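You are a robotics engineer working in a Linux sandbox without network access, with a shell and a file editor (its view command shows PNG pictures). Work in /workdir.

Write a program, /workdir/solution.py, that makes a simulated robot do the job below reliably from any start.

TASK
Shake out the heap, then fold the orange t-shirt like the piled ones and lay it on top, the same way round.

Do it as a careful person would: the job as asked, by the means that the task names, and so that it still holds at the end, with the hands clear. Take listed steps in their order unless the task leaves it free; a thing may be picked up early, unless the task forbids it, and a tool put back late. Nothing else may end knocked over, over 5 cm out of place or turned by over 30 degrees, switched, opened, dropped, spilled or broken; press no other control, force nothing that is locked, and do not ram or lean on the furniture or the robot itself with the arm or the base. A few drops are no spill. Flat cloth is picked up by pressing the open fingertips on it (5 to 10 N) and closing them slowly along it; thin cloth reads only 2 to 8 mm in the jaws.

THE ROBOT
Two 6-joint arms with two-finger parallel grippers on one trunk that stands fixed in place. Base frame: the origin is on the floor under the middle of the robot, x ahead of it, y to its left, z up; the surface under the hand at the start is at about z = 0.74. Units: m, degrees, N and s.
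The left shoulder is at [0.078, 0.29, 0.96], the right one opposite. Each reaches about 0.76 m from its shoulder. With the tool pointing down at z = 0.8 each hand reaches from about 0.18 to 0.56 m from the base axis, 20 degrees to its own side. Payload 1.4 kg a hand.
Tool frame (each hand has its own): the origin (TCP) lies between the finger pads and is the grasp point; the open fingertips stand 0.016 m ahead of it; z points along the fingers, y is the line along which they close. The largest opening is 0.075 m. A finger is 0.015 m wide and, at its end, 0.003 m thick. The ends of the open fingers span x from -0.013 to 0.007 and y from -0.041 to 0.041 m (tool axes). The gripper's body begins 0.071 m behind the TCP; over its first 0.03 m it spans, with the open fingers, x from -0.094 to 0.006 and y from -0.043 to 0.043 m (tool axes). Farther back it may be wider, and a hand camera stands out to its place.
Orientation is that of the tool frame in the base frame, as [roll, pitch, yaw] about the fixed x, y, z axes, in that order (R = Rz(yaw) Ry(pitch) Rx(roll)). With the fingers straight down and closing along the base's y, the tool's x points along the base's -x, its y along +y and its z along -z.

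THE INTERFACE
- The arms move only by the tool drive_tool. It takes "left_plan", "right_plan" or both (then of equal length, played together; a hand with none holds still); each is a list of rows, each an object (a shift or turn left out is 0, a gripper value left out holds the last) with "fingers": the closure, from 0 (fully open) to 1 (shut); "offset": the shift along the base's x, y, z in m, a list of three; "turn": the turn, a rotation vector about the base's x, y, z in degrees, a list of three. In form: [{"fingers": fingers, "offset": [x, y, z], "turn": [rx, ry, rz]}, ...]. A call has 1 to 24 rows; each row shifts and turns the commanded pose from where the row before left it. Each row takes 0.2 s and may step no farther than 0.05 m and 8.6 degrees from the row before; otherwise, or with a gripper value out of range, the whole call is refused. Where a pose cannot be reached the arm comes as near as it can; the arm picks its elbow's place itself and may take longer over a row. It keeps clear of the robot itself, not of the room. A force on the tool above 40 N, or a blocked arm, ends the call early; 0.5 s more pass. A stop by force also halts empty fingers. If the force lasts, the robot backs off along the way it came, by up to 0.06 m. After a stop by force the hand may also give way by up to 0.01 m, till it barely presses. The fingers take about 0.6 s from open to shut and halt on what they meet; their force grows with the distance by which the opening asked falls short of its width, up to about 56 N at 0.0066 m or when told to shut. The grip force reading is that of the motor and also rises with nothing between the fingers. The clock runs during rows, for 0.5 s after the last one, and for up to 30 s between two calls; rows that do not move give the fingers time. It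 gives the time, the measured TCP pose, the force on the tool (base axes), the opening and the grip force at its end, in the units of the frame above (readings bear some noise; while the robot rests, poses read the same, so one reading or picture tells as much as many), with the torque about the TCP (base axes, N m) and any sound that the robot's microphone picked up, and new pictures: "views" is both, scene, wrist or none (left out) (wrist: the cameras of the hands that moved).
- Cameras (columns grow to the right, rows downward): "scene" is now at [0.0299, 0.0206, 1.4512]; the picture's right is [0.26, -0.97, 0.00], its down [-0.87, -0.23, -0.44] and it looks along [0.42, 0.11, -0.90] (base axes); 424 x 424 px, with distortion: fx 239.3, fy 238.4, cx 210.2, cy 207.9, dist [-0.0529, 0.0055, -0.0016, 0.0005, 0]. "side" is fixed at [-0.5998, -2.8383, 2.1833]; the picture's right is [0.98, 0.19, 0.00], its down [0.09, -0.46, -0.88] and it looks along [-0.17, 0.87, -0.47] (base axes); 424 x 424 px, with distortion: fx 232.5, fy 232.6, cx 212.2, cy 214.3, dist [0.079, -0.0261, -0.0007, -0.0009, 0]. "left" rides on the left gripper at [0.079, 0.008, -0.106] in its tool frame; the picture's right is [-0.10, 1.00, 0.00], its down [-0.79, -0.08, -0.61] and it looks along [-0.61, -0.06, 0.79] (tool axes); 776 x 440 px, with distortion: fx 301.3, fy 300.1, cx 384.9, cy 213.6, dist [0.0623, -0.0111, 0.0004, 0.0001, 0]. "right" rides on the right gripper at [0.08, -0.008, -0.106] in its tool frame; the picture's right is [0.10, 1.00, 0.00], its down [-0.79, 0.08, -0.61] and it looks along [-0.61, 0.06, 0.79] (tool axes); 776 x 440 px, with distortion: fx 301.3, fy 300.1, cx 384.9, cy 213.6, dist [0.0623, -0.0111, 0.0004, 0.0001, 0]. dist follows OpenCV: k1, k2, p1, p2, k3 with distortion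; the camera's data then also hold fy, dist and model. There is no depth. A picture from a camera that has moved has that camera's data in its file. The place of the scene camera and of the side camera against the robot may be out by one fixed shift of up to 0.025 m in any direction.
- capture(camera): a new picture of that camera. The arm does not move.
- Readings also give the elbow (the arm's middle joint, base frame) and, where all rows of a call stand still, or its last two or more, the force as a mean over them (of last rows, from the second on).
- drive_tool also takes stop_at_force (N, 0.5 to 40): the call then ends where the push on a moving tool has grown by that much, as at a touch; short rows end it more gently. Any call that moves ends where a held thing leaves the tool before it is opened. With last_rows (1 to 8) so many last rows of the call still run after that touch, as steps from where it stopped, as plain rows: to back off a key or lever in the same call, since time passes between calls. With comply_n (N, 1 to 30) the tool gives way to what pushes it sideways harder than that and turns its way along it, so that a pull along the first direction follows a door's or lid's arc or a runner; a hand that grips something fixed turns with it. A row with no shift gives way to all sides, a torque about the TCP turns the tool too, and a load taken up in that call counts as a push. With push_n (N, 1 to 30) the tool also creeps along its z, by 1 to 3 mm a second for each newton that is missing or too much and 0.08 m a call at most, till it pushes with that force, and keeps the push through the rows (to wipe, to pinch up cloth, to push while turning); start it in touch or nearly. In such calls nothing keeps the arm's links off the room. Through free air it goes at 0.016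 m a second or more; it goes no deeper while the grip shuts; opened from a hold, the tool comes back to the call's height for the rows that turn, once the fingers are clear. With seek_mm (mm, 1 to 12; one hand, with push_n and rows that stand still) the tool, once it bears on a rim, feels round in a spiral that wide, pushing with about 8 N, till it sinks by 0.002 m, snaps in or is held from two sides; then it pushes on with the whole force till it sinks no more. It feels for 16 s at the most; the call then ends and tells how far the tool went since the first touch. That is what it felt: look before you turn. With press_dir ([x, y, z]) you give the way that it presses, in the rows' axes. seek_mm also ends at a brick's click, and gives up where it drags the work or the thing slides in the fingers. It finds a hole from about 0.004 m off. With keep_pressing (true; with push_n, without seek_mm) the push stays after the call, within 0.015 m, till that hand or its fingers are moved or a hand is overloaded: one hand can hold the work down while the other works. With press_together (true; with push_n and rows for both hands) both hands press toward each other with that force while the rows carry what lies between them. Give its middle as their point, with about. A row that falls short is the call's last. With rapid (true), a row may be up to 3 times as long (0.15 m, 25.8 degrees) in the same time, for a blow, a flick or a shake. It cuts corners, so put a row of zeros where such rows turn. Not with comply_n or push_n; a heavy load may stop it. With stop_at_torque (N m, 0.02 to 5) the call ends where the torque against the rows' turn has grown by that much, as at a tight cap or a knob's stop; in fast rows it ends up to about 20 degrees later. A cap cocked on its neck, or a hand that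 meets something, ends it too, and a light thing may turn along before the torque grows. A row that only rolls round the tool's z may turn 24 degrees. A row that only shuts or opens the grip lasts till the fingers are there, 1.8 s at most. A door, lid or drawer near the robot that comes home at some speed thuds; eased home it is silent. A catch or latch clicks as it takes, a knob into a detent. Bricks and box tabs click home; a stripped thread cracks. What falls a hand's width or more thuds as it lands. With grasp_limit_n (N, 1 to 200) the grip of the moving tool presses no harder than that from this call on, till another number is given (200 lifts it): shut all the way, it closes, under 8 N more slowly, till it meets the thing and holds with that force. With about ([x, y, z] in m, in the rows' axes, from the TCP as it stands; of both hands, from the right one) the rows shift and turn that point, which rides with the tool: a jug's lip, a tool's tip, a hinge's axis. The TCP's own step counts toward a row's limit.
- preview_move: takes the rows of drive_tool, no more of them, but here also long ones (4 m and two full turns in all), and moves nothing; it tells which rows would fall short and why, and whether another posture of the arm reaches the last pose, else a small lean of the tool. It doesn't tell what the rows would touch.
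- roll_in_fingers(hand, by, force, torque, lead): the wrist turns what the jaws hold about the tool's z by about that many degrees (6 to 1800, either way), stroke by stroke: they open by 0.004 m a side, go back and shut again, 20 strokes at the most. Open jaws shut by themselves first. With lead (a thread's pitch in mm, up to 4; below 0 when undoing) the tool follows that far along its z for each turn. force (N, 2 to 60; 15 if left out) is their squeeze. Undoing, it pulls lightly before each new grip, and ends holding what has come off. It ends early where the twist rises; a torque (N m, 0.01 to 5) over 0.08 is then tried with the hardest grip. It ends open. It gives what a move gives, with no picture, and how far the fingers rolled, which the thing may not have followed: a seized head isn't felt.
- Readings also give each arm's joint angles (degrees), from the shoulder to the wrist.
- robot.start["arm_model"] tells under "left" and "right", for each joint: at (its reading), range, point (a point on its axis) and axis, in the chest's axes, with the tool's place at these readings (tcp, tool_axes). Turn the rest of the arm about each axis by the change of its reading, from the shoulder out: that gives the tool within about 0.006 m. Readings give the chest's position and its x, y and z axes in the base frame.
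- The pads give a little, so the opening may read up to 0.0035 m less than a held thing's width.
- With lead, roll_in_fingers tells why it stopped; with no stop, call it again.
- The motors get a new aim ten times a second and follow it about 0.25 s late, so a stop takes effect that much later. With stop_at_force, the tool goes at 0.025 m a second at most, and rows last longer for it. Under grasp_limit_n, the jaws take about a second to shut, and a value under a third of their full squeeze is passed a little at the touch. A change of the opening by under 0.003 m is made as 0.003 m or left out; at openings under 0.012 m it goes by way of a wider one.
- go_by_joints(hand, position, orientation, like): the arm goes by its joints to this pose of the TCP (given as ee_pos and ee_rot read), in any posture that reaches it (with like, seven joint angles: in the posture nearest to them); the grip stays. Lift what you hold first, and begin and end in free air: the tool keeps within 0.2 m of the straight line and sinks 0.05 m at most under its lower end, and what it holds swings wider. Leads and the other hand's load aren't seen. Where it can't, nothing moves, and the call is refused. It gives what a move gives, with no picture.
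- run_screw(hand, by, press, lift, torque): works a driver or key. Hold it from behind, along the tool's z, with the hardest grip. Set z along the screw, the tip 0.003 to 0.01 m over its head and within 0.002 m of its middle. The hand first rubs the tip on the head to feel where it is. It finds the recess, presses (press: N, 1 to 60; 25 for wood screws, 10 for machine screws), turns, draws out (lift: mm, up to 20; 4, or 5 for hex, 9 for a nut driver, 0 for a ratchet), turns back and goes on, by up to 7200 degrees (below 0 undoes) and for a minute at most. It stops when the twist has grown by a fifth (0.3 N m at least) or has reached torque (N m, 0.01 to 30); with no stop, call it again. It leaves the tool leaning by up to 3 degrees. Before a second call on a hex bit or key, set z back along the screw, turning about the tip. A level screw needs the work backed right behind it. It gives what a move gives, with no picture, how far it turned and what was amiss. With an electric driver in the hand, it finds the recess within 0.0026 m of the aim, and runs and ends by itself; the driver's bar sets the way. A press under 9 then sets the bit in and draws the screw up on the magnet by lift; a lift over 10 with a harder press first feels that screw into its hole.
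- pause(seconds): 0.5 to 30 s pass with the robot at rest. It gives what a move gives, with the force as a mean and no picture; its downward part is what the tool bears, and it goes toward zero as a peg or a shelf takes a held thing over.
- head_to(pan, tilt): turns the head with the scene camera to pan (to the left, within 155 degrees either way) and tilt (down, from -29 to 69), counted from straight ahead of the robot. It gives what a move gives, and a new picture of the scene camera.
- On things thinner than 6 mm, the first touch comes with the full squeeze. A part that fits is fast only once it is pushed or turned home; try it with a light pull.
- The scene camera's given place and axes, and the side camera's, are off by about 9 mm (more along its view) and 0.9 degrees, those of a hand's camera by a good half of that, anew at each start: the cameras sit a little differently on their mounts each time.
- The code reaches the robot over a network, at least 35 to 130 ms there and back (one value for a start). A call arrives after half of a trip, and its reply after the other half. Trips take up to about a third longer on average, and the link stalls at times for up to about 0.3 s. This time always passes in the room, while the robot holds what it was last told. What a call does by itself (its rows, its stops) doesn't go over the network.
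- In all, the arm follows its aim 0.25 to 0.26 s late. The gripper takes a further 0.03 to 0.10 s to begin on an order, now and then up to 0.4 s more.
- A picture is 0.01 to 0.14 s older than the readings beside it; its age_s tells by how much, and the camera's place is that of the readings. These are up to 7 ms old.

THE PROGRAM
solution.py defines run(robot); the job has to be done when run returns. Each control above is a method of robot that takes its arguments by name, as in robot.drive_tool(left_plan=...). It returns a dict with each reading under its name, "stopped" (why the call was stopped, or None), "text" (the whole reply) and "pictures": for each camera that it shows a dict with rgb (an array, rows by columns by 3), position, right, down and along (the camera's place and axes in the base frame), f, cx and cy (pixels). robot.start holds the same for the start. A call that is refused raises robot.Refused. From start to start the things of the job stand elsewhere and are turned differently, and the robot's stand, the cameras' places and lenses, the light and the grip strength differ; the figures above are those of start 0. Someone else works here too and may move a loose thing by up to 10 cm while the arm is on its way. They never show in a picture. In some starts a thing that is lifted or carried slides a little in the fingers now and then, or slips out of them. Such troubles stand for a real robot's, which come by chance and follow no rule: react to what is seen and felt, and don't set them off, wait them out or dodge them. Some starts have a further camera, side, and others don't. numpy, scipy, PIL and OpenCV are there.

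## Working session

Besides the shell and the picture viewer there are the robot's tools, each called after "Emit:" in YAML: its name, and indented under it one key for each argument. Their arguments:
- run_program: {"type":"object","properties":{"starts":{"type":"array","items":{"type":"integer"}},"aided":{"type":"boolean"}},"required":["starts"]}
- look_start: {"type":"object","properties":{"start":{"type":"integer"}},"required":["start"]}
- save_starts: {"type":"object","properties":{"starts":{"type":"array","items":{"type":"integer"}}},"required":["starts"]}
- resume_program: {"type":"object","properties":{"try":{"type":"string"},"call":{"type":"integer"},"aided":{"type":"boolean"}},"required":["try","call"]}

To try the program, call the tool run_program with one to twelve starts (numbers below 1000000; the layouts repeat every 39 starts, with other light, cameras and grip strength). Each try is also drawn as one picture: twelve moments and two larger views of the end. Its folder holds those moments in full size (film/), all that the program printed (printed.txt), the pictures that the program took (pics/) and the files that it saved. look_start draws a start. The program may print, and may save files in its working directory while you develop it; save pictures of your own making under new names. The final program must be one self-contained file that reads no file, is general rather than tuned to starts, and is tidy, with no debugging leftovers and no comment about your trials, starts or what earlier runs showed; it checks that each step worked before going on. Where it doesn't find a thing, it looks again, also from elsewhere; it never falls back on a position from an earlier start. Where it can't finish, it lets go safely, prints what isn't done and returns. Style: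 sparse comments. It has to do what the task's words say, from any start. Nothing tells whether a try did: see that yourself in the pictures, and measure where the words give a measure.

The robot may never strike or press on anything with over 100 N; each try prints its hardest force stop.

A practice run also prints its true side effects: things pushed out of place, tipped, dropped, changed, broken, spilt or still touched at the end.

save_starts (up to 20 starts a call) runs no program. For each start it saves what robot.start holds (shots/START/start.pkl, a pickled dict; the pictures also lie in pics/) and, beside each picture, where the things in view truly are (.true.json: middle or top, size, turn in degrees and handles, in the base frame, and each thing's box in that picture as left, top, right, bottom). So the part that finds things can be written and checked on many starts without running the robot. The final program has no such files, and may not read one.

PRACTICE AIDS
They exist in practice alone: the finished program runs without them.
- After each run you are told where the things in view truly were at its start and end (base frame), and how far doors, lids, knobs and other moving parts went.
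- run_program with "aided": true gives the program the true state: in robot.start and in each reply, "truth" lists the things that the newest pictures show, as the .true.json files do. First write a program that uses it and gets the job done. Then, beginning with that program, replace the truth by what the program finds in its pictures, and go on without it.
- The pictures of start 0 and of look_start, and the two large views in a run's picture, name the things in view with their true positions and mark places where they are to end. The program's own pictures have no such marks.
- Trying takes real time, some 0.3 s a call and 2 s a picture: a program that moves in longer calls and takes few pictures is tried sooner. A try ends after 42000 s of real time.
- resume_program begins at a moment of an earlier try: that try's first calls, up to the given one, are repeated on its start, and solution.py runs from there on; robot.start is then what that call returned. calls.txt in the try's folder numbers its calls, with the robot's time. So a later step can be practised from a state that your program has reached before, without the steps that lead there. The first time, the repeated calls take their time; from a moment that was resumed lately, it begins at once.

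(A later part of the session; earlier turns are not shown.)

View /workdir/runs/064_start38/film.png

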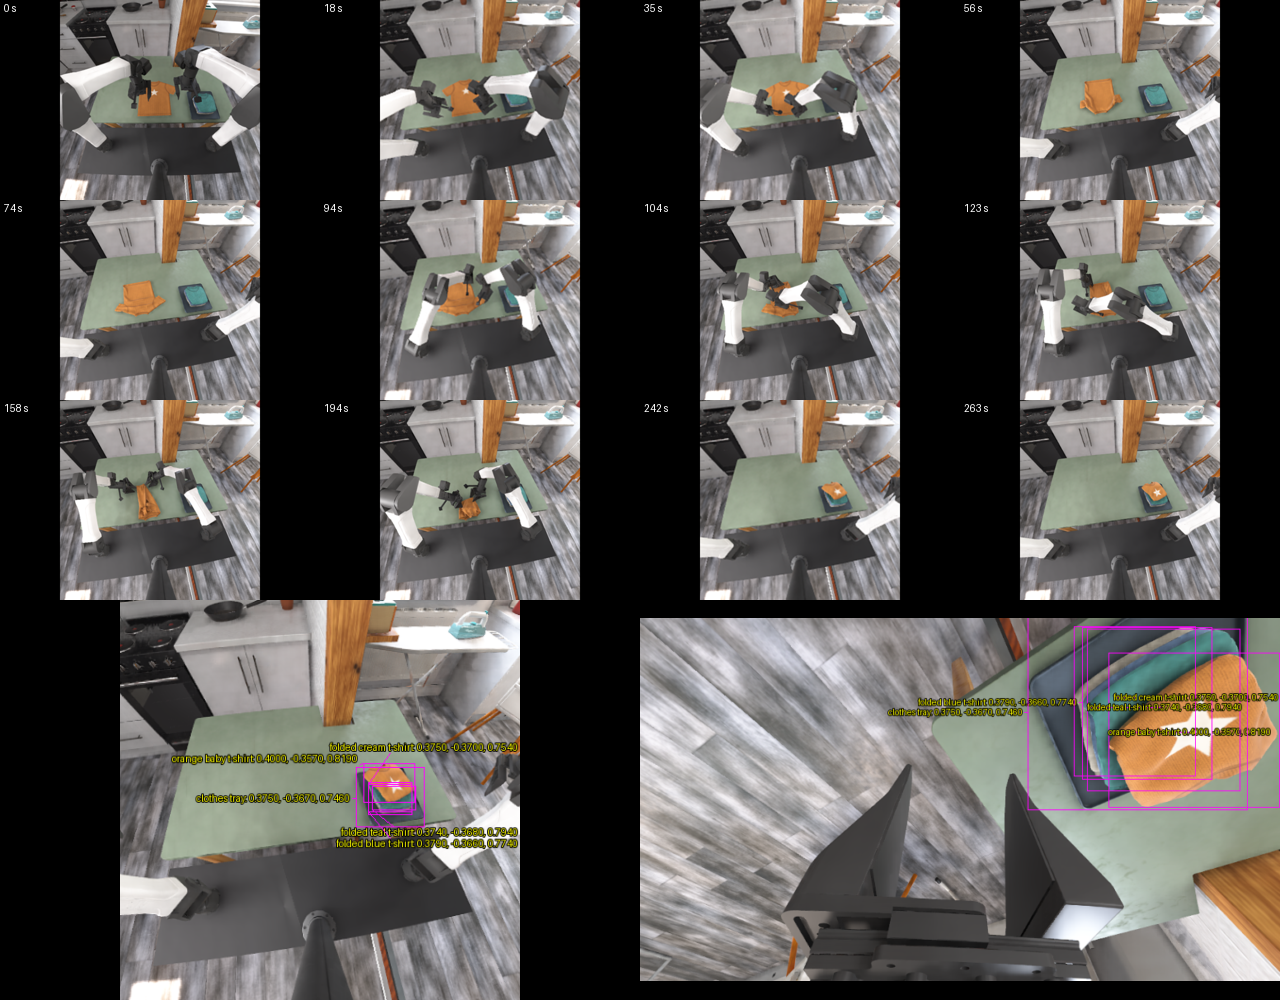

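```bash
cd /workdir; cat dev/p4_job.py
```

```text
# ---------------------------------------------------------------- the job

GAZES = ((-8, 62), (-22, 58), (8, 58))
TRAY_HALF_WIDTH = .115
CREASE_AT_SHOULDER, CREASE_AT_HEM = .08, .053
PINCH_OPENING, HEM_OPENING, FOLD_OPENING = .04, .05, .056
INSET = .01
LEFT_REACH = .78
STAR_ON_PILE, SQUARE_SLOPE = vec(-.011, -.002), .08
YOKE = np.clip(FOLDED, (.02, -.04), (1, .04))
PATS = ((-.025, 0), (-.048, .018), (-.048, -.018))
MOST_STEPS = 20


def crease_of(back, side):
    """The line along which a side is folded, from the shoulder toward the hem."""
    slant = np.degrees((CREASE_AT_HEM - CREASE_AT_SHOULDER) / .28)
    return back.moved(-.08, side * CREASE_AT_SHOULDER, side * slant)


def pair(frame, z, half, pitch, attitude):
    """Both hands across the frame, half to each side and pitched together; attitude(side) is a hand's own."""
    both = turn([0, 0, frame.angle]) @ turn([0, -pitch, 0])
    return {hand: (frame(0, SIDE[hand] * half, z), both @ attitude(SIDE[hand])) for hand in HANDS}


def by_corners(frame, height, half, pitch, spread, tilt=10):
    """Hands at two corners of an edge; spread turns their jaws from inward (0) to outward (1)."""
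    return pair(frame, FLOOR + height, half, pitch,
                lambda side: turn([-side * tilt, 0, 0]) @ facing(90 + side * (50 * spread - 25)))


def flanking(frame, z, half, pitch=0, tilt=60, roll=0):
    """Hands tilted in from the two sides, one finger over the other; roll turns an end over toward the robot."""
    return pair(frame, z, half, pitch, lambda side: facing(0, 0, -side * tilt) @ turn([0, 0, side * roll]))


def astride(frame, z, half, pitch):
    """Hands side by side that close along the first axis; the right one, its bulk below, is the more upright."""
    return pair(frame, z, half, pitch, lambda side: facing(-90, 42 if side > 0 else -27))


def arch(start, end, height):
    """Poses on an arch from one to the other."""
    return [{hand: (tip + (end[hand][0] - tip) * (1 - np.cos(np.pi * share)) / 2
                    + UP * height * np.sin(np.pi * share),
                    turn(turn_between(attitude, end[hand][1]) * share) @ attitude)
             for hand, (tip, attitude) in start.items()} for share in np.linspace(0, 1, 7)[1:]]


def span(hand, tip):
    """How far out from its base the arm has to reach."""
    return np.linalg.norm((tip - BASES[hand])[:2])


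def reaching(hand, tip, heading):
    """The attitude nearest to that heading in which the hand gets to a place on the table."""
    way, far = tip - BASES[hand], span(hand, tip)
    return facing(np.interp(far, (.55, .7), (heading, np.degrees(np.arctan2(way[1], way[0])))),
                  np.interp(far, (.4, .55, .7), (5, 20, 48)))


def within_reach(frame, half):
    """The frame, drawn toward the left shoulder until the left hand gets to its place in it."""
    tip = frame(0, half)
    return Frame(*(frame(0, 0) - (tip - BASES['left']) * max(1 - LEFT_REACH / span('left', tip), 0))[:2], frame.angle)


class Job:
    def __init__(self, robot):
        self.robot, self.arms = robot, Arms(robot)
        self.gaze, self.camera_shift, self.camera_turn = None, np.zeros(3), np.eye(3)
        self.scene = self.shirt = self.pile = self.cameras = None
        self.state, self.angle, self.misses = HEAP, 0, 0
        self.bias, self.off_middle = dict.fromkeys(HANDS, np.zeros(3)), .003

    # -- looking

    def view(self, reading):
        view = View(reading['pictures']['scene'])
        view.position, view.axes = view.position + self.camera_shift, view.axes @ self.camera_turn
        return view

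    def bare_view(self):
        """The head's latest view, without the arms."""
        view = self.view(self.arms.reading)
        for hand in HANDS:
            view.hide(Posture(hand, *self.arms.pose(hand)).balls)
        return view

    def see(self, scene):
        """Finds the shirt and the pile, and returns whether both show."""
        self.scene, self.shirt, pile = scene, Shirt(scene), find_pile(scene)
        if self.state >= PACKET and scene.cover(ORANGE, PILE_TOP + .016)[drawn(FOLDED, self.pile)].mean() > 0:
            self.state = PILED
            return True
        if pile is None or self.shirt.area < .01:
            return False
        self.pile = self.arms.pile = pile
        state = self.shirt.state(self.angle)
        # What looks more folded than one step can have made it is a heap.
        self.state = state if state <= max(self.state, FACE_UP) + 1 else HEAP
        return True

    def look(self):
        self.arms.park()
        for gaze in GAZES:
            reading = (self.robot.capture(camera='scene') if gaze == self.gaze
                       else self.robot.head_to(pan=gaze[0], tilt=gaze[1]))
            self.gaze = gaze
            if self.see(self.view(reading)):
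                return
        raise Failed('the shirt and the pile are not both in sight')

    def calibrate(self):
        """Sets the head's camera right by what the hands' cameras see from close by."""
        arms, scene, shirt = self.arms, self.scene, self.shirt.spread()
        left = ((shirt(-.02, 0, .79), facing(shirt.angle, -10)) if shirt
                else (GRID[self.shirt.mask].mean(0) + UP * .84, facing(0, -10)))
        arms.travel(arms.arrange({'left': left, 'right': (self.pile(0, 0, .83), facing(self.pile.angle, -10))}),
                    rest=1, views='wrist')
        self.cameras = {hand: HandCamera(*arms.sight(hand)) for hand in HANDS}
        views = [(self.cameras[hand].view(*arms.sight(hand)), arms.pose(hand)[0], vec(.004, .004, .004, 3, 3, 3))
                 for hand in HANDS]
        shift = offset_between(scene.cover(ORANGE, TABLE + .005), views[0][0].cover(ORANGE, TABLE + .005))
        rough = scene.moved(np.r_[shift, 0, 0, 0], scene.position)
        self.see(rough)
        things = [(ORANGE, FLAT_EDGES, self.shirt.spread()), (TEAL, PILE_EDGES, self.pile)]
        cameras, _ = adjust([(rough, rough.position, vec(.02, .02, .02, .7, .7, .7))] + views,
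                            [thing for thing in things if thing[2]], (.025, .02, .012, .008, .006))
        self.camera_shift = cameras[0].position - scene.position
        self.camera_turn = scene.axes.T @ cameras[0].axes
        arms.go(arms.arrange(shifted(arms.aim, UP * .07)))

    def standing(self, hand):
        """The true pose of the pressing fingertips, going by the cloth's edges in the hand's picture."""
        picture, tip, attitude, opening = self.arms.sight(hand)
        view = self.cameras[hand].view(picture, tip, attitude, opening)
        true, agreement = self.shirt.align(view, jaws({hand: (tip, attitude)}, -opening)[hand][0])
        rotation = true.axes @ view.axes.T
        seen = true.position + rotation @ (tip - view.position)
        sure = agreement >= .8 and np.linalg.norm(seen - tip) <= .032
        if self.state == PACKET:
            ray = (tip - view.position) / np.linalg.norm(tip - view.position)
            if ray[2] > -.6:  # a grazing view of a thick edge tells no distance
                level = ray * (1, 1, 0) / np.linalg.norm(ray[:2])
                seen -= level * (level @ (seen - tip))
            sure &= np.linalg.norm((seen - tip)[:2]) < .015
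        return (seen, rotation @ attitude) if sure else (vec(*(tip - self.bias[hand])[:2], seen[2]), attitude)

    def overhang(self, back, side, goal):
        """How far the crease lies outside its place, at the hem (left hand) and at the shoulder (right hand)."""
        view = self.bare_view()
        crease, excess = crease_of(self.shirt.follow(view, back, side, goal), side), {}
        for hand, stretch in (('left', (.19, .27)), ('right', (-.02, .04))):
            points = np.array([crease(along, 0, TABLE + .012) for along in np.linspace(*stretch, 15)])
            found, offsets = view.ends(ORANGE, points, points * 0 + side * crease.axes[1], .04)
            excess[hand] = np.median(offsets[found]) if found.sum() > 3 else 0.
        return excess

    def track_pile(self):
        """Follows the pile if the head's latest view, in which an arm may hide a part of it, shows it elsewhere."""
        view = self.view(self.arms.reading)
        pile, top = find_pile(view), biggest(view.cover(TEAL, PILE_TOP - .01) > 0)
        if pile and overlap(top, drawn(FOLDED, pile)) > overlap(top, drawn(FOLDED, self.pile)) + .05:
            self.pile = self.arms.pile = pile

    def landing(self):
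        """How far the held shirt lies ahead of its place on the pile and to the left, and its turn (radians)."""
        view = self.peek()
        star = find_star(view, self.pile)
        ahead, aside = (0, 0) if star is None else star - STAR_ON_PILE
        if star is None or (view.cover(TEAL, PILE_TOP)[drawn(YOKE, self.pile)] > 0).sum() > 10:
            ahead = min(ahead, -.02)
        slope = shoulder_slope(view, self.pile, aside)
        return ahead, .65 * aside, 0 if slope is None else slope - SQUARE_SLOPE

    def peek(self):
        """The right hand's view when it stands up on the fold that it holds, set right by the pile's near edge."""
        arms, held = self.arms, dict(self.arms.aim)
        upright = held['right'][0] + UP * .005, facing(self.pile.angle - 90, -32, 10)
        arms.carry(*arms.chain({**held, 'right': upright}), rest=1, views='wrist')
        view, tip = self.cameras['right'].view(*arms.sight('right')), arms.pose('right')[0]
        arms.carry(held)
        return adjust([(view, tip, vec(.006, .006, .003, 3, 3, 3))], [(TEAL, NEAR_EDGES, self.pile)], freedom=0)[0][0]

    def tray_rim(self):
        """How far to the left the pile's tray goes where the shirt is folded."""
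        return max(self.pile(x - self.pile.x, TRAY_HALF_WIDTH)[1] for x in (.36, .46))

    def berth(self):
        """Where the star of the open shirt can lie clear of the tray."""
        y = max(self.tray_rim() + .235, .095)
        return Frame(np.interp(y, (.1, .15), (.4, .418)), y, 5)

    # -- handling

    def aims(self, wish):
        return self.arms.arrange(shifted(wish, self.bias))

    def carry(self, *wishes, **options):
        self.arms.carry(*map(self.aims, wishes), **options)

    def swing(self, *wishes, **options):
        """Carries with as little turning of the wrists as the wishes allow."""
        self.arms.carry(*self.arms.chain(*(shifted(wish, self.bias) for wish in wishes)), **options)

    def set_down(self, poses, opening, force, dips=None):
        """Presses the open fingertips on the table at these places, and returns the poses that it took.

        The jaws are brought to these slopes (degrees along the tool's y) if any are given.
        """
        arms, places = self.arms, {hand: tip for hand, (tip, _) in poses.items()}
        clear = UP * (.025 + 1.5 * self.shirt.rise)
        arms.travel(arms.arrange(shifted(parted(poses, .025), UP * .11)))
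        ways, self.bias = [shifted(poses, clear + UP * .005)], dict.fromkeys(HANDS, np.zeros(3))
        for tries in range(3):
            arms.go(*ways, openings=[opening])
            arms.press(poses, force, views='wrist' if tries else 'both')
            if not tries and self.shirt.changed(self.bare_view()) > .06:
                raise Missed('the shirt does not lie where it was seen')
            better, right = {}, True
            for hand, pose in poses.items():
                aim, attitude = sunk(hand, pose, arms.pose(hand)[0][2] - .001)
                tip, true = self.standing(hand)
                self.bias[hand] = arms.pose(hand)[0] - tip
                miss = (places[hand] - tip)[:2]
                slope = np.cross(UP, true[:, 1]) * (np.degrees(true[2, 1]) - dips[hand] if dips else 0)
                right &= np.linalg.norm(miss) < .005 and np.linalg.norm(slope) < 2
                better[hand] = aim + vec(*miss, 0), turn(slope) @ attitude
            if right or tries == 2:
                return poses
            poses, ways = better, [shifted(arms.aim, clear), shifted(better, clear - UP * .007)]

    def take(self, wish):
        """Pinches up the shirt at its edge with both hands, the outer fingers lower, and returns their poses."""
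        poses = self.arms.arrange(wish, shifted(wish, UP * .04), level=True)
        middle, dip = GRID[self.shirt.mask].mean(0), 1.5 + self.misses
        dips = {hand: dip * np.sign((middle - tip)[:2] @ attitude[:2, 1]) for hand, (tip, attitude) in poses.items()}
        self.set_down({hand: (tip, attitude @ turn([dips[hand] * attitude[2, 2], 0, 0]))
                       for hand, (tip, attitude) in poses.items()}, PINCH_OPENING, 6 + self.misses, dips)
        self.arms.pinch(PINCH_OPENING)
        if not all(self.arms.holding(.0009)):
            raise Missed('the fingers got no hold of the shirt')
        return poses

    def straddle(self, wish, opening, *others, level=False):
        """Sets the lower fingertips of tilted jaws on the table at the wished places; the others are reached too."""
        fitted = self.arms.arrange(jaws(wish, opening), jaws(shifted(wish, UP * .04), opening), *others, level=level)
        poses = jaws({hand: (wish[hand][0], fitted[hand][1]) for hand in HANDS}, opening)
        return self.arms.grounded(self.set_down(poses, opening, 3), opening)

    def slide(self, starts, ends):
        """Presses the fingertips on the cloth at the starts, and slides it to the ends."""
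        arms = self.arms
        first, last = (arms.arrange({hand: (tip + UP * .003, reaching(hand, tip, 0)) for hand, tip in tips.items()})
                       for tips in (starts, ends))
        arms.travel(arms.arrange(shifted(first, UP * .1)))
        arms.go(shifted(first, UP * .03), openings=[.015])
        arms.press(first, 3)
        arms.go({hand: pressing(hand, vec(*tip[:2], arms.pose(hand)[0][2]), attitude, 3)
                 for hand, (tip, attitude) in last.items()}, speed=.025, stop_at_force=25)
        arms.go(*(shifted({hand: arms.pose(hand) for hand in HANDS}, UP * rise) for rise in (.015, .1)), speed=.1)

    def put_down(self):
        """Lowers whatever the hands still hold on to the free table, and lets go."""
        arms = self.arms
        arms.ease()
        if any(arms.holding()):
            middle = np.mean([tip for tip, _ in arms.aim.values()], 0)
            stops = [vec(*middle[:2], min(FLOOR + .05, middle[2]))]
            if middle[2] > .95 or middle[1] < self.tray_rim() + .08:
                berth, high = self.berth(), max(middle[2], 1.05)
                stops = [vec(*middle[:2], high), berth(-.07, 0, high), berth(.14, 0, FLOOR + .05)]
            arms.go(*arms.chain(*(shifted(arms.aim, stop - middle) for stop in stops)), speed=.1)
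        arms.let_go()

    # -- the steps

    def shake_out(self):
        """Lifts the shirt by its hem corners, or a heap by two corners of its outline, and shakes it out."""
        self.draw_out()
        shirt = self.shirt.spread()
        if shirt:
            grip, half = shirt.moved(HEM + .009), HALF_WIDTH - .011
            held, lifted = self.take(by_corners(grip, 0, half, 0, 0, 0)), grip.moved(.1)
        else:
            grip, half = self.shirt.corners((50, 50, 130, 90)[self.misses])
            tips = {hand: grip(0, side * half, FLOOR) for hand, side in SIDE.items()}
            held, lifted = self.take({h: (tip, reaching(h, tip, 0)) for h, tip in tips.items()}), self.berth()
        half += .006
        self.shake_and_lay(half, shifted(held, UP * .05 + grip.axes[0] * .01),
                           by_corners(grip.toward(lifted, .6), .15, half, 10, .3),
                           by_corners(lifted, .26, half, 30, .6))

    def draw_out(self):
        """Draws the shirt away from the trunk if the hands have no room at its near edge."""
        shirt, middle = self.shirt.spread(), GRID[self.shirt.mask].mean(0)
        if shirt and min(shirt(HEM, across)[0] for across in (-.125, .125)) < (.25 if self.misses else .27):
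            start, half = shirt.moved(.06), .1
            goal = Frame(.51, (shirt.y + self.berth().y) / 2, shirt.angle / 3).moved(.06)
        elif not shirt and middle[0] < .32:
            (start, half), goal = self.shirt.corners(50), self.berth().moved(.1)
        else:
            return
        self.slide(*({hand: frame(0, SIDE[hand] * half, FLOOR) for hand in HANDS} for frame in (start, goal)))
        self.look()

    def shake_and_lay(self, half, *lift):
        """Lifts the held shirt, shakes it and lays it face down, the collar toward the robot."""
        arms, place, length = self.arms, self.berth().moved(-COLLAR), COLLAR - HEM - .009

        def holding(along, height, pitch=45, spread=.8):
            return by_corners(place.moved(along), height, half, pitch, spread)

        self.carry(*lift, holding(.08, length + .05), speed=.2)
        high = self.aims(holding(.08, length + .08))
        low = shifted(high, -UP * .045)
        arms.play([high, low] * 3 + [low] * 2, rapid=True)
        self.carry(holding(-.03, length + .025), speed=.12)
        self.carry(*(holding(along, height, pitch, 1) for along, height, pitch in (
            (-.02, length - .015, 45), (.05, length - .08, 35), (length - .16, .15, 15), (length - .07, .07, 5),
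            (length - .01, .014, 5))), speed=.15)
        arms.play([arms.aim] * 2, openings=[.03])
        combed = shifted(arms.aim, {hand: vec(.035, SIDE[hand] * .035, 0) @ place.axes for hand in HANDS})
        arms.go(*(arms.arrange(shifted(parted(combed, out), UP * up)) for out, up in ((0, 0), (.01, .03), (.02, .1))),
                speed=.1)

    def smooth(self):
        """Strokes both sleeves outward, and so draws the shirt to where both hands can fold it."""
        back = self.shirt.face_down()
        goal = Frame(min(back.x, .42), back.y, back.angle)
        self.slide({hand: back(*self.shirt.cuff(back, side) + (.003, -side * .022), FLOOR)
                    for hand, side in SIDE.items()},
                   {hand: goal(-.045, side * .205, FLOOR) for hand, side in SIDE.items()})

    def fold_right(self):
        back, rim = self.shirt.face_down(), self.tray_rim()
        self.fold_side(back, -1, max(back.y - max(rim + .15, np.clip(rim + .19, .055, .07)), 0))

    def fold_left(self):
        back = self.shirt.half_folded(self.angle)
        self.fold_side(back, 1, max(self.tray_rim() + .165 - back(-.08, 0)[1], 0))

    def fold_side(self, back, side, shift):
        """Draws the shirt outward by shift at a hem corner and a sleeve, and lays that side over the back."""
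        hem = self.shirt.reach(back, side * .11, 1) - .02
        widest = .2 if side < 0 else np.clip(.26 - back(-.06, 0)[1], .15, .2)
        spots = {'left': vec(hem, self.shirt.edge(back, hem, side) - side * INSET),
                 'right': self.shirt.shoulder(back, side, widest, INSET)}
        headings = {'left': back.angle, 'right': back.angle + (55 if side > 0 else -45)}
        held = self.take({hand: (back(*spot, FLOOR), reaching(hand, back(*spot), headings[hand]))
                          for hand, spot in spots.items()})
        goal = back.moved(0, side * shift)
        crease = crease_of(goal, side)
        places = {hand: crease.local(goal(*spot))[:2] * vec(1, side) for hand, spot in spots.items()}
        lengths = {hand: radius - (.047 if side > 0 and hand == 'right' else .035)
                   for hand, (_, radius) in places.items()}
        laid = {'left': turn(crease.axes[0] * side * 45) @ held['left'][1],
                'right': turn(-goal.axes[1] * 20) @ facing(goal.angle - side * 55)}
        sleeve_lift = (np.interp(goal(*spots['right'])[1] - self.tray_rim(), (-.04, -.01), (.06, 0))
                       + (.04 if side * shift > .01 else 0))

        def holding(out, up, share):
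            poses = {}
            for hand, (along, radius) in places.items():
                radius = np.interp(out, (-1, 1), (lengths[hand], radius))
                height = .02 + max(up * radius, sleeve_lift if hand == 'right' and out >= 0 else 0)
                poses[hand] = (crease(along, side * out * radius, FLOOR + height),
                               turn(turn_between(held[hand][1], laid[hand]) * share) @ held[hand][1])
            return poses

        self.carry(shifted(held, UP * .012), holding(1, 0, 0), holding(.6, .35, .15), holding(0, .65, .55),
                   holding(-.5, .4, .9), holding(-1, 0, 1), speed=.1, views='scene')
        for _ in range(3):
            excess = self.overhang(back, side, goal)
            if max(excess.values()) < .004:
                break
            for hand in HANDS:
                lengths[hand] = min(lengths[hand] + np.clip(1.8 * excess[hand], -.008, .04), .135)
            self.carry(holding(-1, 0, 1), speed=.05, views='scene')
        self.arms.let_go()
        self.angle = goal.angle

    def fold_hem(self):
        """Clasps the hem from both sides and carries it over on to the shoulders."""
        arms, (strip, length, _) = self.arms, self.shirt.box(self.angle)
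        along = min(self.shirt.reach(strip, across, 1) for across in (-.04, .04)) - .018
        right, left = (self.shirt.edge(strip, along - .005, side) for side in (-1, 1))
        grip, half = strip.moved(along, (left + right) / 2), (left - right) / 2 + .012
        wish = flanking(grip, FLOOR, half)
        start = self.straddle(wish, HEM_OPENING, jaws(shifted(parted(wish, .025 - half), UP * .005), .02))
        under = arms.wedge(shifted(parted(start, .04 - half), UP * .003), HEM_OPENING)
        arms.gather(under, parted(under, -.02), HEM_OPENING)
        if not all(arms.holding(.0012)):
            raise Missed('the fingers got no hold of the hem')
        start = self.aims(flanking(grip, FLOOR + .02, .018))
        over, laid = (self.aims(flanking(strip.moved(.046 - length), FLOOR + height, half, 15, 50, 112))
                      for height, half in ((.065, .018), (.04, .043)))
        arms.carry(start, *map(arms.arrange, arch(start, over, .068)), speed=.12)
        arms.carry(laid, speed=.04)
        arms.unclasp(-strip.axes[0] * .035 + UP * .004)
        self.angle = strip.angle

    def stack(self):
        """Lifts the folded shirt by its fold and lays it on the pile."""
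        packet, length, _ = self.shirt.box(self.angle)
        right, left = (self.shirt.edge(packet, length - .03, side) for side in (-1, 1))
        grip, half = packet.moved(0, (left + right) / 2 + self.off_middle), max((left - right) / 2 - .027, .045)
        right, left = (self.shirt.reach(grip, side * half, 1) for side in (-1, 1))
        grip = grip.moved((left + right) / 2, 0, np.degrees((right - left) / 2 / half)).moved(.01)
        pitch = np.interp(span('right', grip(0, -half)), (.51, .56), (-15, -9))
        start = self.straddle(astride(grip, FLOOR, half, pitch), FOLD_OPENING, level=True)
        self.arms.gather(start, shifted(start, -grip.axes[0] * .037), FOLD_OPENING)
        left, right = self.arms.holding(.0052 - .001 * self.misses)
        if not (left and right):
            self.off_middle += .004 * (left - right)
            raise Missed('the fingers got no hold of the fold')
        half, high = half + .004, PILE_TOP + 2 * length + .005
        self.swing(*(astride(grip.moved(along), z, half, pitch) for along, z, pitch in (
            (-.045, FLOOR + .025, -10), (-.06, FLOOR + .08, -10), (-.105, FLOOR + .15, 0), (-.105, high, 10))),
            speed=.12, views='scene')
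        self.track_pile()
        self.drape(grip.moved(-.105), half, length, high)

    def drape(self, start, half, length, high):
        """Sets the hanging collar down on the pile and draws the fold back, so that the front comes up."""
        middle, skew = self.pile.moved(0, self.off_middle - .008), -.004
        over, end = within_reach(middle.moved(.074), half), middle.moved(.044 - length)
        # Far out the left hand lies nearly level, and needs more room above the pile.
        low = PILE_TOP + np.interp(span('left', end(0, half)), (.64, .72), (.028, .04))

        def holding(share, z):
            frame = over.toward(end, share)
            along_cloth = share * frame.axes[0] - (1 - share) * UP
            return shifted(astride(frame, z, half, 62 - 10 * share),
                           {hand: along_cloth * skew * SIDE[hand] for hand in HANDS})

        ways = [astride(start.toward(over, share), high, half, 10 + 52 * share) for share in (.25, .5, .75)]
        for tries_left in (2, 1, 0):
            down = [holding(0, high - .045), holding(.5, PILE_TOP + length - .006), holding(1, low)]
            self.swing(*ways, holding(0, high), speed=.13)
            self.swing(*down, speed=.08)
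            ahead, aside, turned = self.landing()
            # One hand held back against the other turns the shirt, and also moves it to the side.
            more = np.clip(skew + .045 * turned, -.014, .014) - skew
            shift = np.clip(.45 * more - aside, -.015, .015)
            better = within_reach(over.moved(np.clip(-ahead, 0, .02), shift), half)
            gain = over.local(better(0, 0))[0]
            if gain < .008 and max(abs(aside), abs(aside + .07 * turned)) < .013 or not tries_left:
                break
            ways, over, end, skew = down[1::-1], better, end.moved(gain, shift), skew + more
        if ahead > .008:
            end = end.moved(-min(.6 * ahead, .02))
            self.swing(holding(1, low), speed=.04)
        self.arms.play([shifted(self.arms.aim, UP * rise) for rise in (0, .005, .01)], openings=[.03])
        self.arms.let_go()

    def pat(self):
        """Pats the shirt on the pile smooth, toward its fold."""
        arms = self.arms
        wishes = [{'right': (self.pile(*spot, PILE_TOP + .007), facing(self.pile.angle, -10))} for spot in PATS]
        arms.travel(arms.arrange(shifted(wishes[0], UP * .11)))
        for wish in wishes:
            down = arms.arrange(wish, shifted(wish, UP * .06), level=True)
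            arms.go(shifted(down, UP * .06), openings=[.056])
            arms.go(down, speed=.025, rest=1, stop_at_force=20)
            arms.go(shifted(down, UP * .06), speed=.08)
        arms.go(arms.arrange(shifted(wishes[-1], UP * .11)))

    # -- the whole

    def attempt(self, step):
        """Takes the step, lets go safely if it fails, and looks at what has come of it."""
        try:
            step()
        except Missed:
            self.arms.ease()
            self.arms.let_go()
        except Failed:
            self.put_down()
        self.look()

    def following(self, step):
        """The step that the shirt needs next."""
        if self.state == FACE_DOWN:
            return self.fold_right if step in (self.smooth, self.fold_right) else self.smooth
        return {ONE_SIDE_IN: self.fold_left, STRIP: self.fold_hem, PACKET: self.stack}.get(self.state, self.shake_out)

    def flaws(self):
        """What is amiss with the shirt on the pile."""
        scene = self.scene
        beyond = (np.abs(self.pile.local(GRID)[..., :2]) - FOLDED.max(0)).max(-1)
        shirt = island((scene.cover(ORANGE, PILE_TOP + .008) > 0) & (scene.cover(ORANGE, PILE_TOP + .022) > 0))
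        faults = {'the shirt sticks out beyond the pile': (beyond[shirt] > .02).sum() > 10,
                  'the shirt does not cover the pile': (beyond[scene.cover(TEAL, PILE_TOP) > 0] < -.025).sum() > 10,
                  'the front of the shirt does not show on top': find_star(scene, self.pile) is None}
        return [fault for fault, found in faults.items() if found]

    def do(self):
        """Does the job and returns what is amiss."""
        self.look()
        self.calibrate()
        self.look()
        step = self.shake_out
        for _ in range(MOST_STEPS):
            self.attempt(step)
            if self.state == PILED:
                self.attempt(self.pat)
                return self.flaws()
            last, step = step, self.following(step)
            self.misses = self.misses + 1 if step == last else 0
            if self.misses > 3:
                break
        raise Failed(f"the step '{step.__name__.replace('_', ' ')}' does not work")

    def give_up(self):
        for step in (self.put_down, self.arms.park):
            with suppress(Failed, self.robot.Refused):
                step()


def run(robot):
    job = Job(robot)
    try:
        flaws = job.do()
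    except (Failed, robot.Refused) as error:
        job.give_up()
        flaws = [f'the shirt is not folded and on the pile ({error})']
    for flaw in flaws:
        print('Not done:', flaw)
```

```bash
cd /workdir; cat > dev/fin.py <<'E'
import sys,glob,json,numpy as np,cv2
from PIL import Image
run=sys.argv[1]; starts=sys.argv[2:]
tiles=[]
for s in starts:
    d=f'runs/{run}_start{s}'
    f=sorted(glob.glob(d+'/pics/*_scene.png'))[-1]
    im=np.array(Image.open(f).convert('RGB'))
    hsv=cv2.cvtColor(im,cv2.COLOR_RGB2HSV)
    tiles.append((s,im))
    print(s,sorted(glob.glob(d+'/film/*'))[-3:], open(d+'/printed.txt').read())
E
python dev/fin.py 064 32 33 34 35 36 37 38 405 406 408 410 416; cat runs/064_start38/pics/132_scene.json; ls runs/064_start38/film; sed -n 92,135p runs/064_start38/calls.txt | cut -c1-200
```

```text
32 ['runs/064_start32/film/09_204s.png', 'runs/064_start32/film/10_236s.png', 'runs/064_start32/film/11_269s.png'] 
33 ['runs/064_start33/film/09_219s.png', 'runs/064_start33/film/10_262s.png', 'runs/064_start33/film/11_288s.png'] 
34 ['runs/064_start34/film/09_199s.png', 'runs/064_start34/film/10_233s.png', 'runs/064_start34/film/11_266s.png'] 
35 ['runs/064_start35/film/09_239s.png', 'runs/064_start35/film/10_289s.png', 'runs/064_start35/film/11_319s.png'] 
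36 ['runs/064_start36/film/09_196s.png', 'runs/064_start36/film/10_235s.png', 'runs/064_start36/film/11_265s.png'] 
37 ['runs/064_start37/film/09_194s.png', 'runs/064_start37/film/10_221s.png', 'runs/064_start37/film/11_252s.png'] 
38 ['runs/064_start38/film/09_194s.png', 'runs/064_start38/film/10_242s.png', 'runs/064_start38/film/11_263s.png'] Not done: the shirt sticks out beyond the pile
Not done: the shirt does not cover the pile

405 ['runs/064_start405/film/09_208s.png', 'runs/064_start405/film/10_255s.png', 'runs/064_start405/film/11_276s.png'] 
406 ['runs/064_start406/film/09_189s.png', 'runs/064_start406/film/10_232s.png', 'runs/064_start406/film/11_262s.png'] 
408 ['runs/064_start408/film/09_203s.png', 'runs/064_start408/film/10_239s.png', 'runs/064_start408/film/11_268s.png'] 
410 ['runs/064_start410/film/09_191s.png', 'runs/064_start410/film/10_219s.png', 'runs/064_start410/film/11_250s.png'] 
416 ['runs/064_start416/film/09_192s.png', 'runs/064_start416/film/10_220s.png', 'runs/064_start416/film/11_252s.png'] 
{"position": [0.0352, -0.0113, 1.4538], "right": [-0.1374, -0.9905, 0.0], "down": [-0.8749, 0.1213, -0.4689], "along": [0.4645, -0.0644, -0.8832], "f": 195.4, "cx": 210.2, "cy": 207.9, "fy": 194.7, "dist": [-0.0529, 0.0055, -0.0016, 0.0005, 0], "model": "radial", "age_s": 0.085}00_0s.png
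01_18s.png
02_35s.png
03_56s.png
04_74s.png
05_94s.png
06_104s.png
07_123s.png
08_158s.png
09_194s.png
10_242s.png
11_263s.png
92 232.3 s drive_tool
93 233.7 s drive_tool
94 234.7 s drive_tool
95 236.8 s drive_tool
96 242.0 s drive_tool
97 242.0 s capture
98 243.8 s drive_tool
99 244.8 s drive_tool
100 247.9 s drive_tool
101 249.3 s drive_tool
102 250.0 s drive_tool
103 253.2 s drive_tool
104 254.6 s drive_tool
105 255.4 s drive_tool
106 258.5 s drive_tool
107 259.9 s drive_tool
108 260.8 s drive_tool
109 262.6 s drive_tool
110 262.6 s capture
```

```bash
cd /workdir; python -c "
from PIL import Image
d='runs/064_start38/pics/'
W=Image.new('RGB',(776*2,440*3))
for i,n in enumerate(['101','106','111']):
    W.paste(Image.open(d+n+'_left.png'),(0,440*i)); W.paste(Image.open(d+n+'_right.png'),(776,440*i))
W.save('m.png')"
```

```text
(no output)
```

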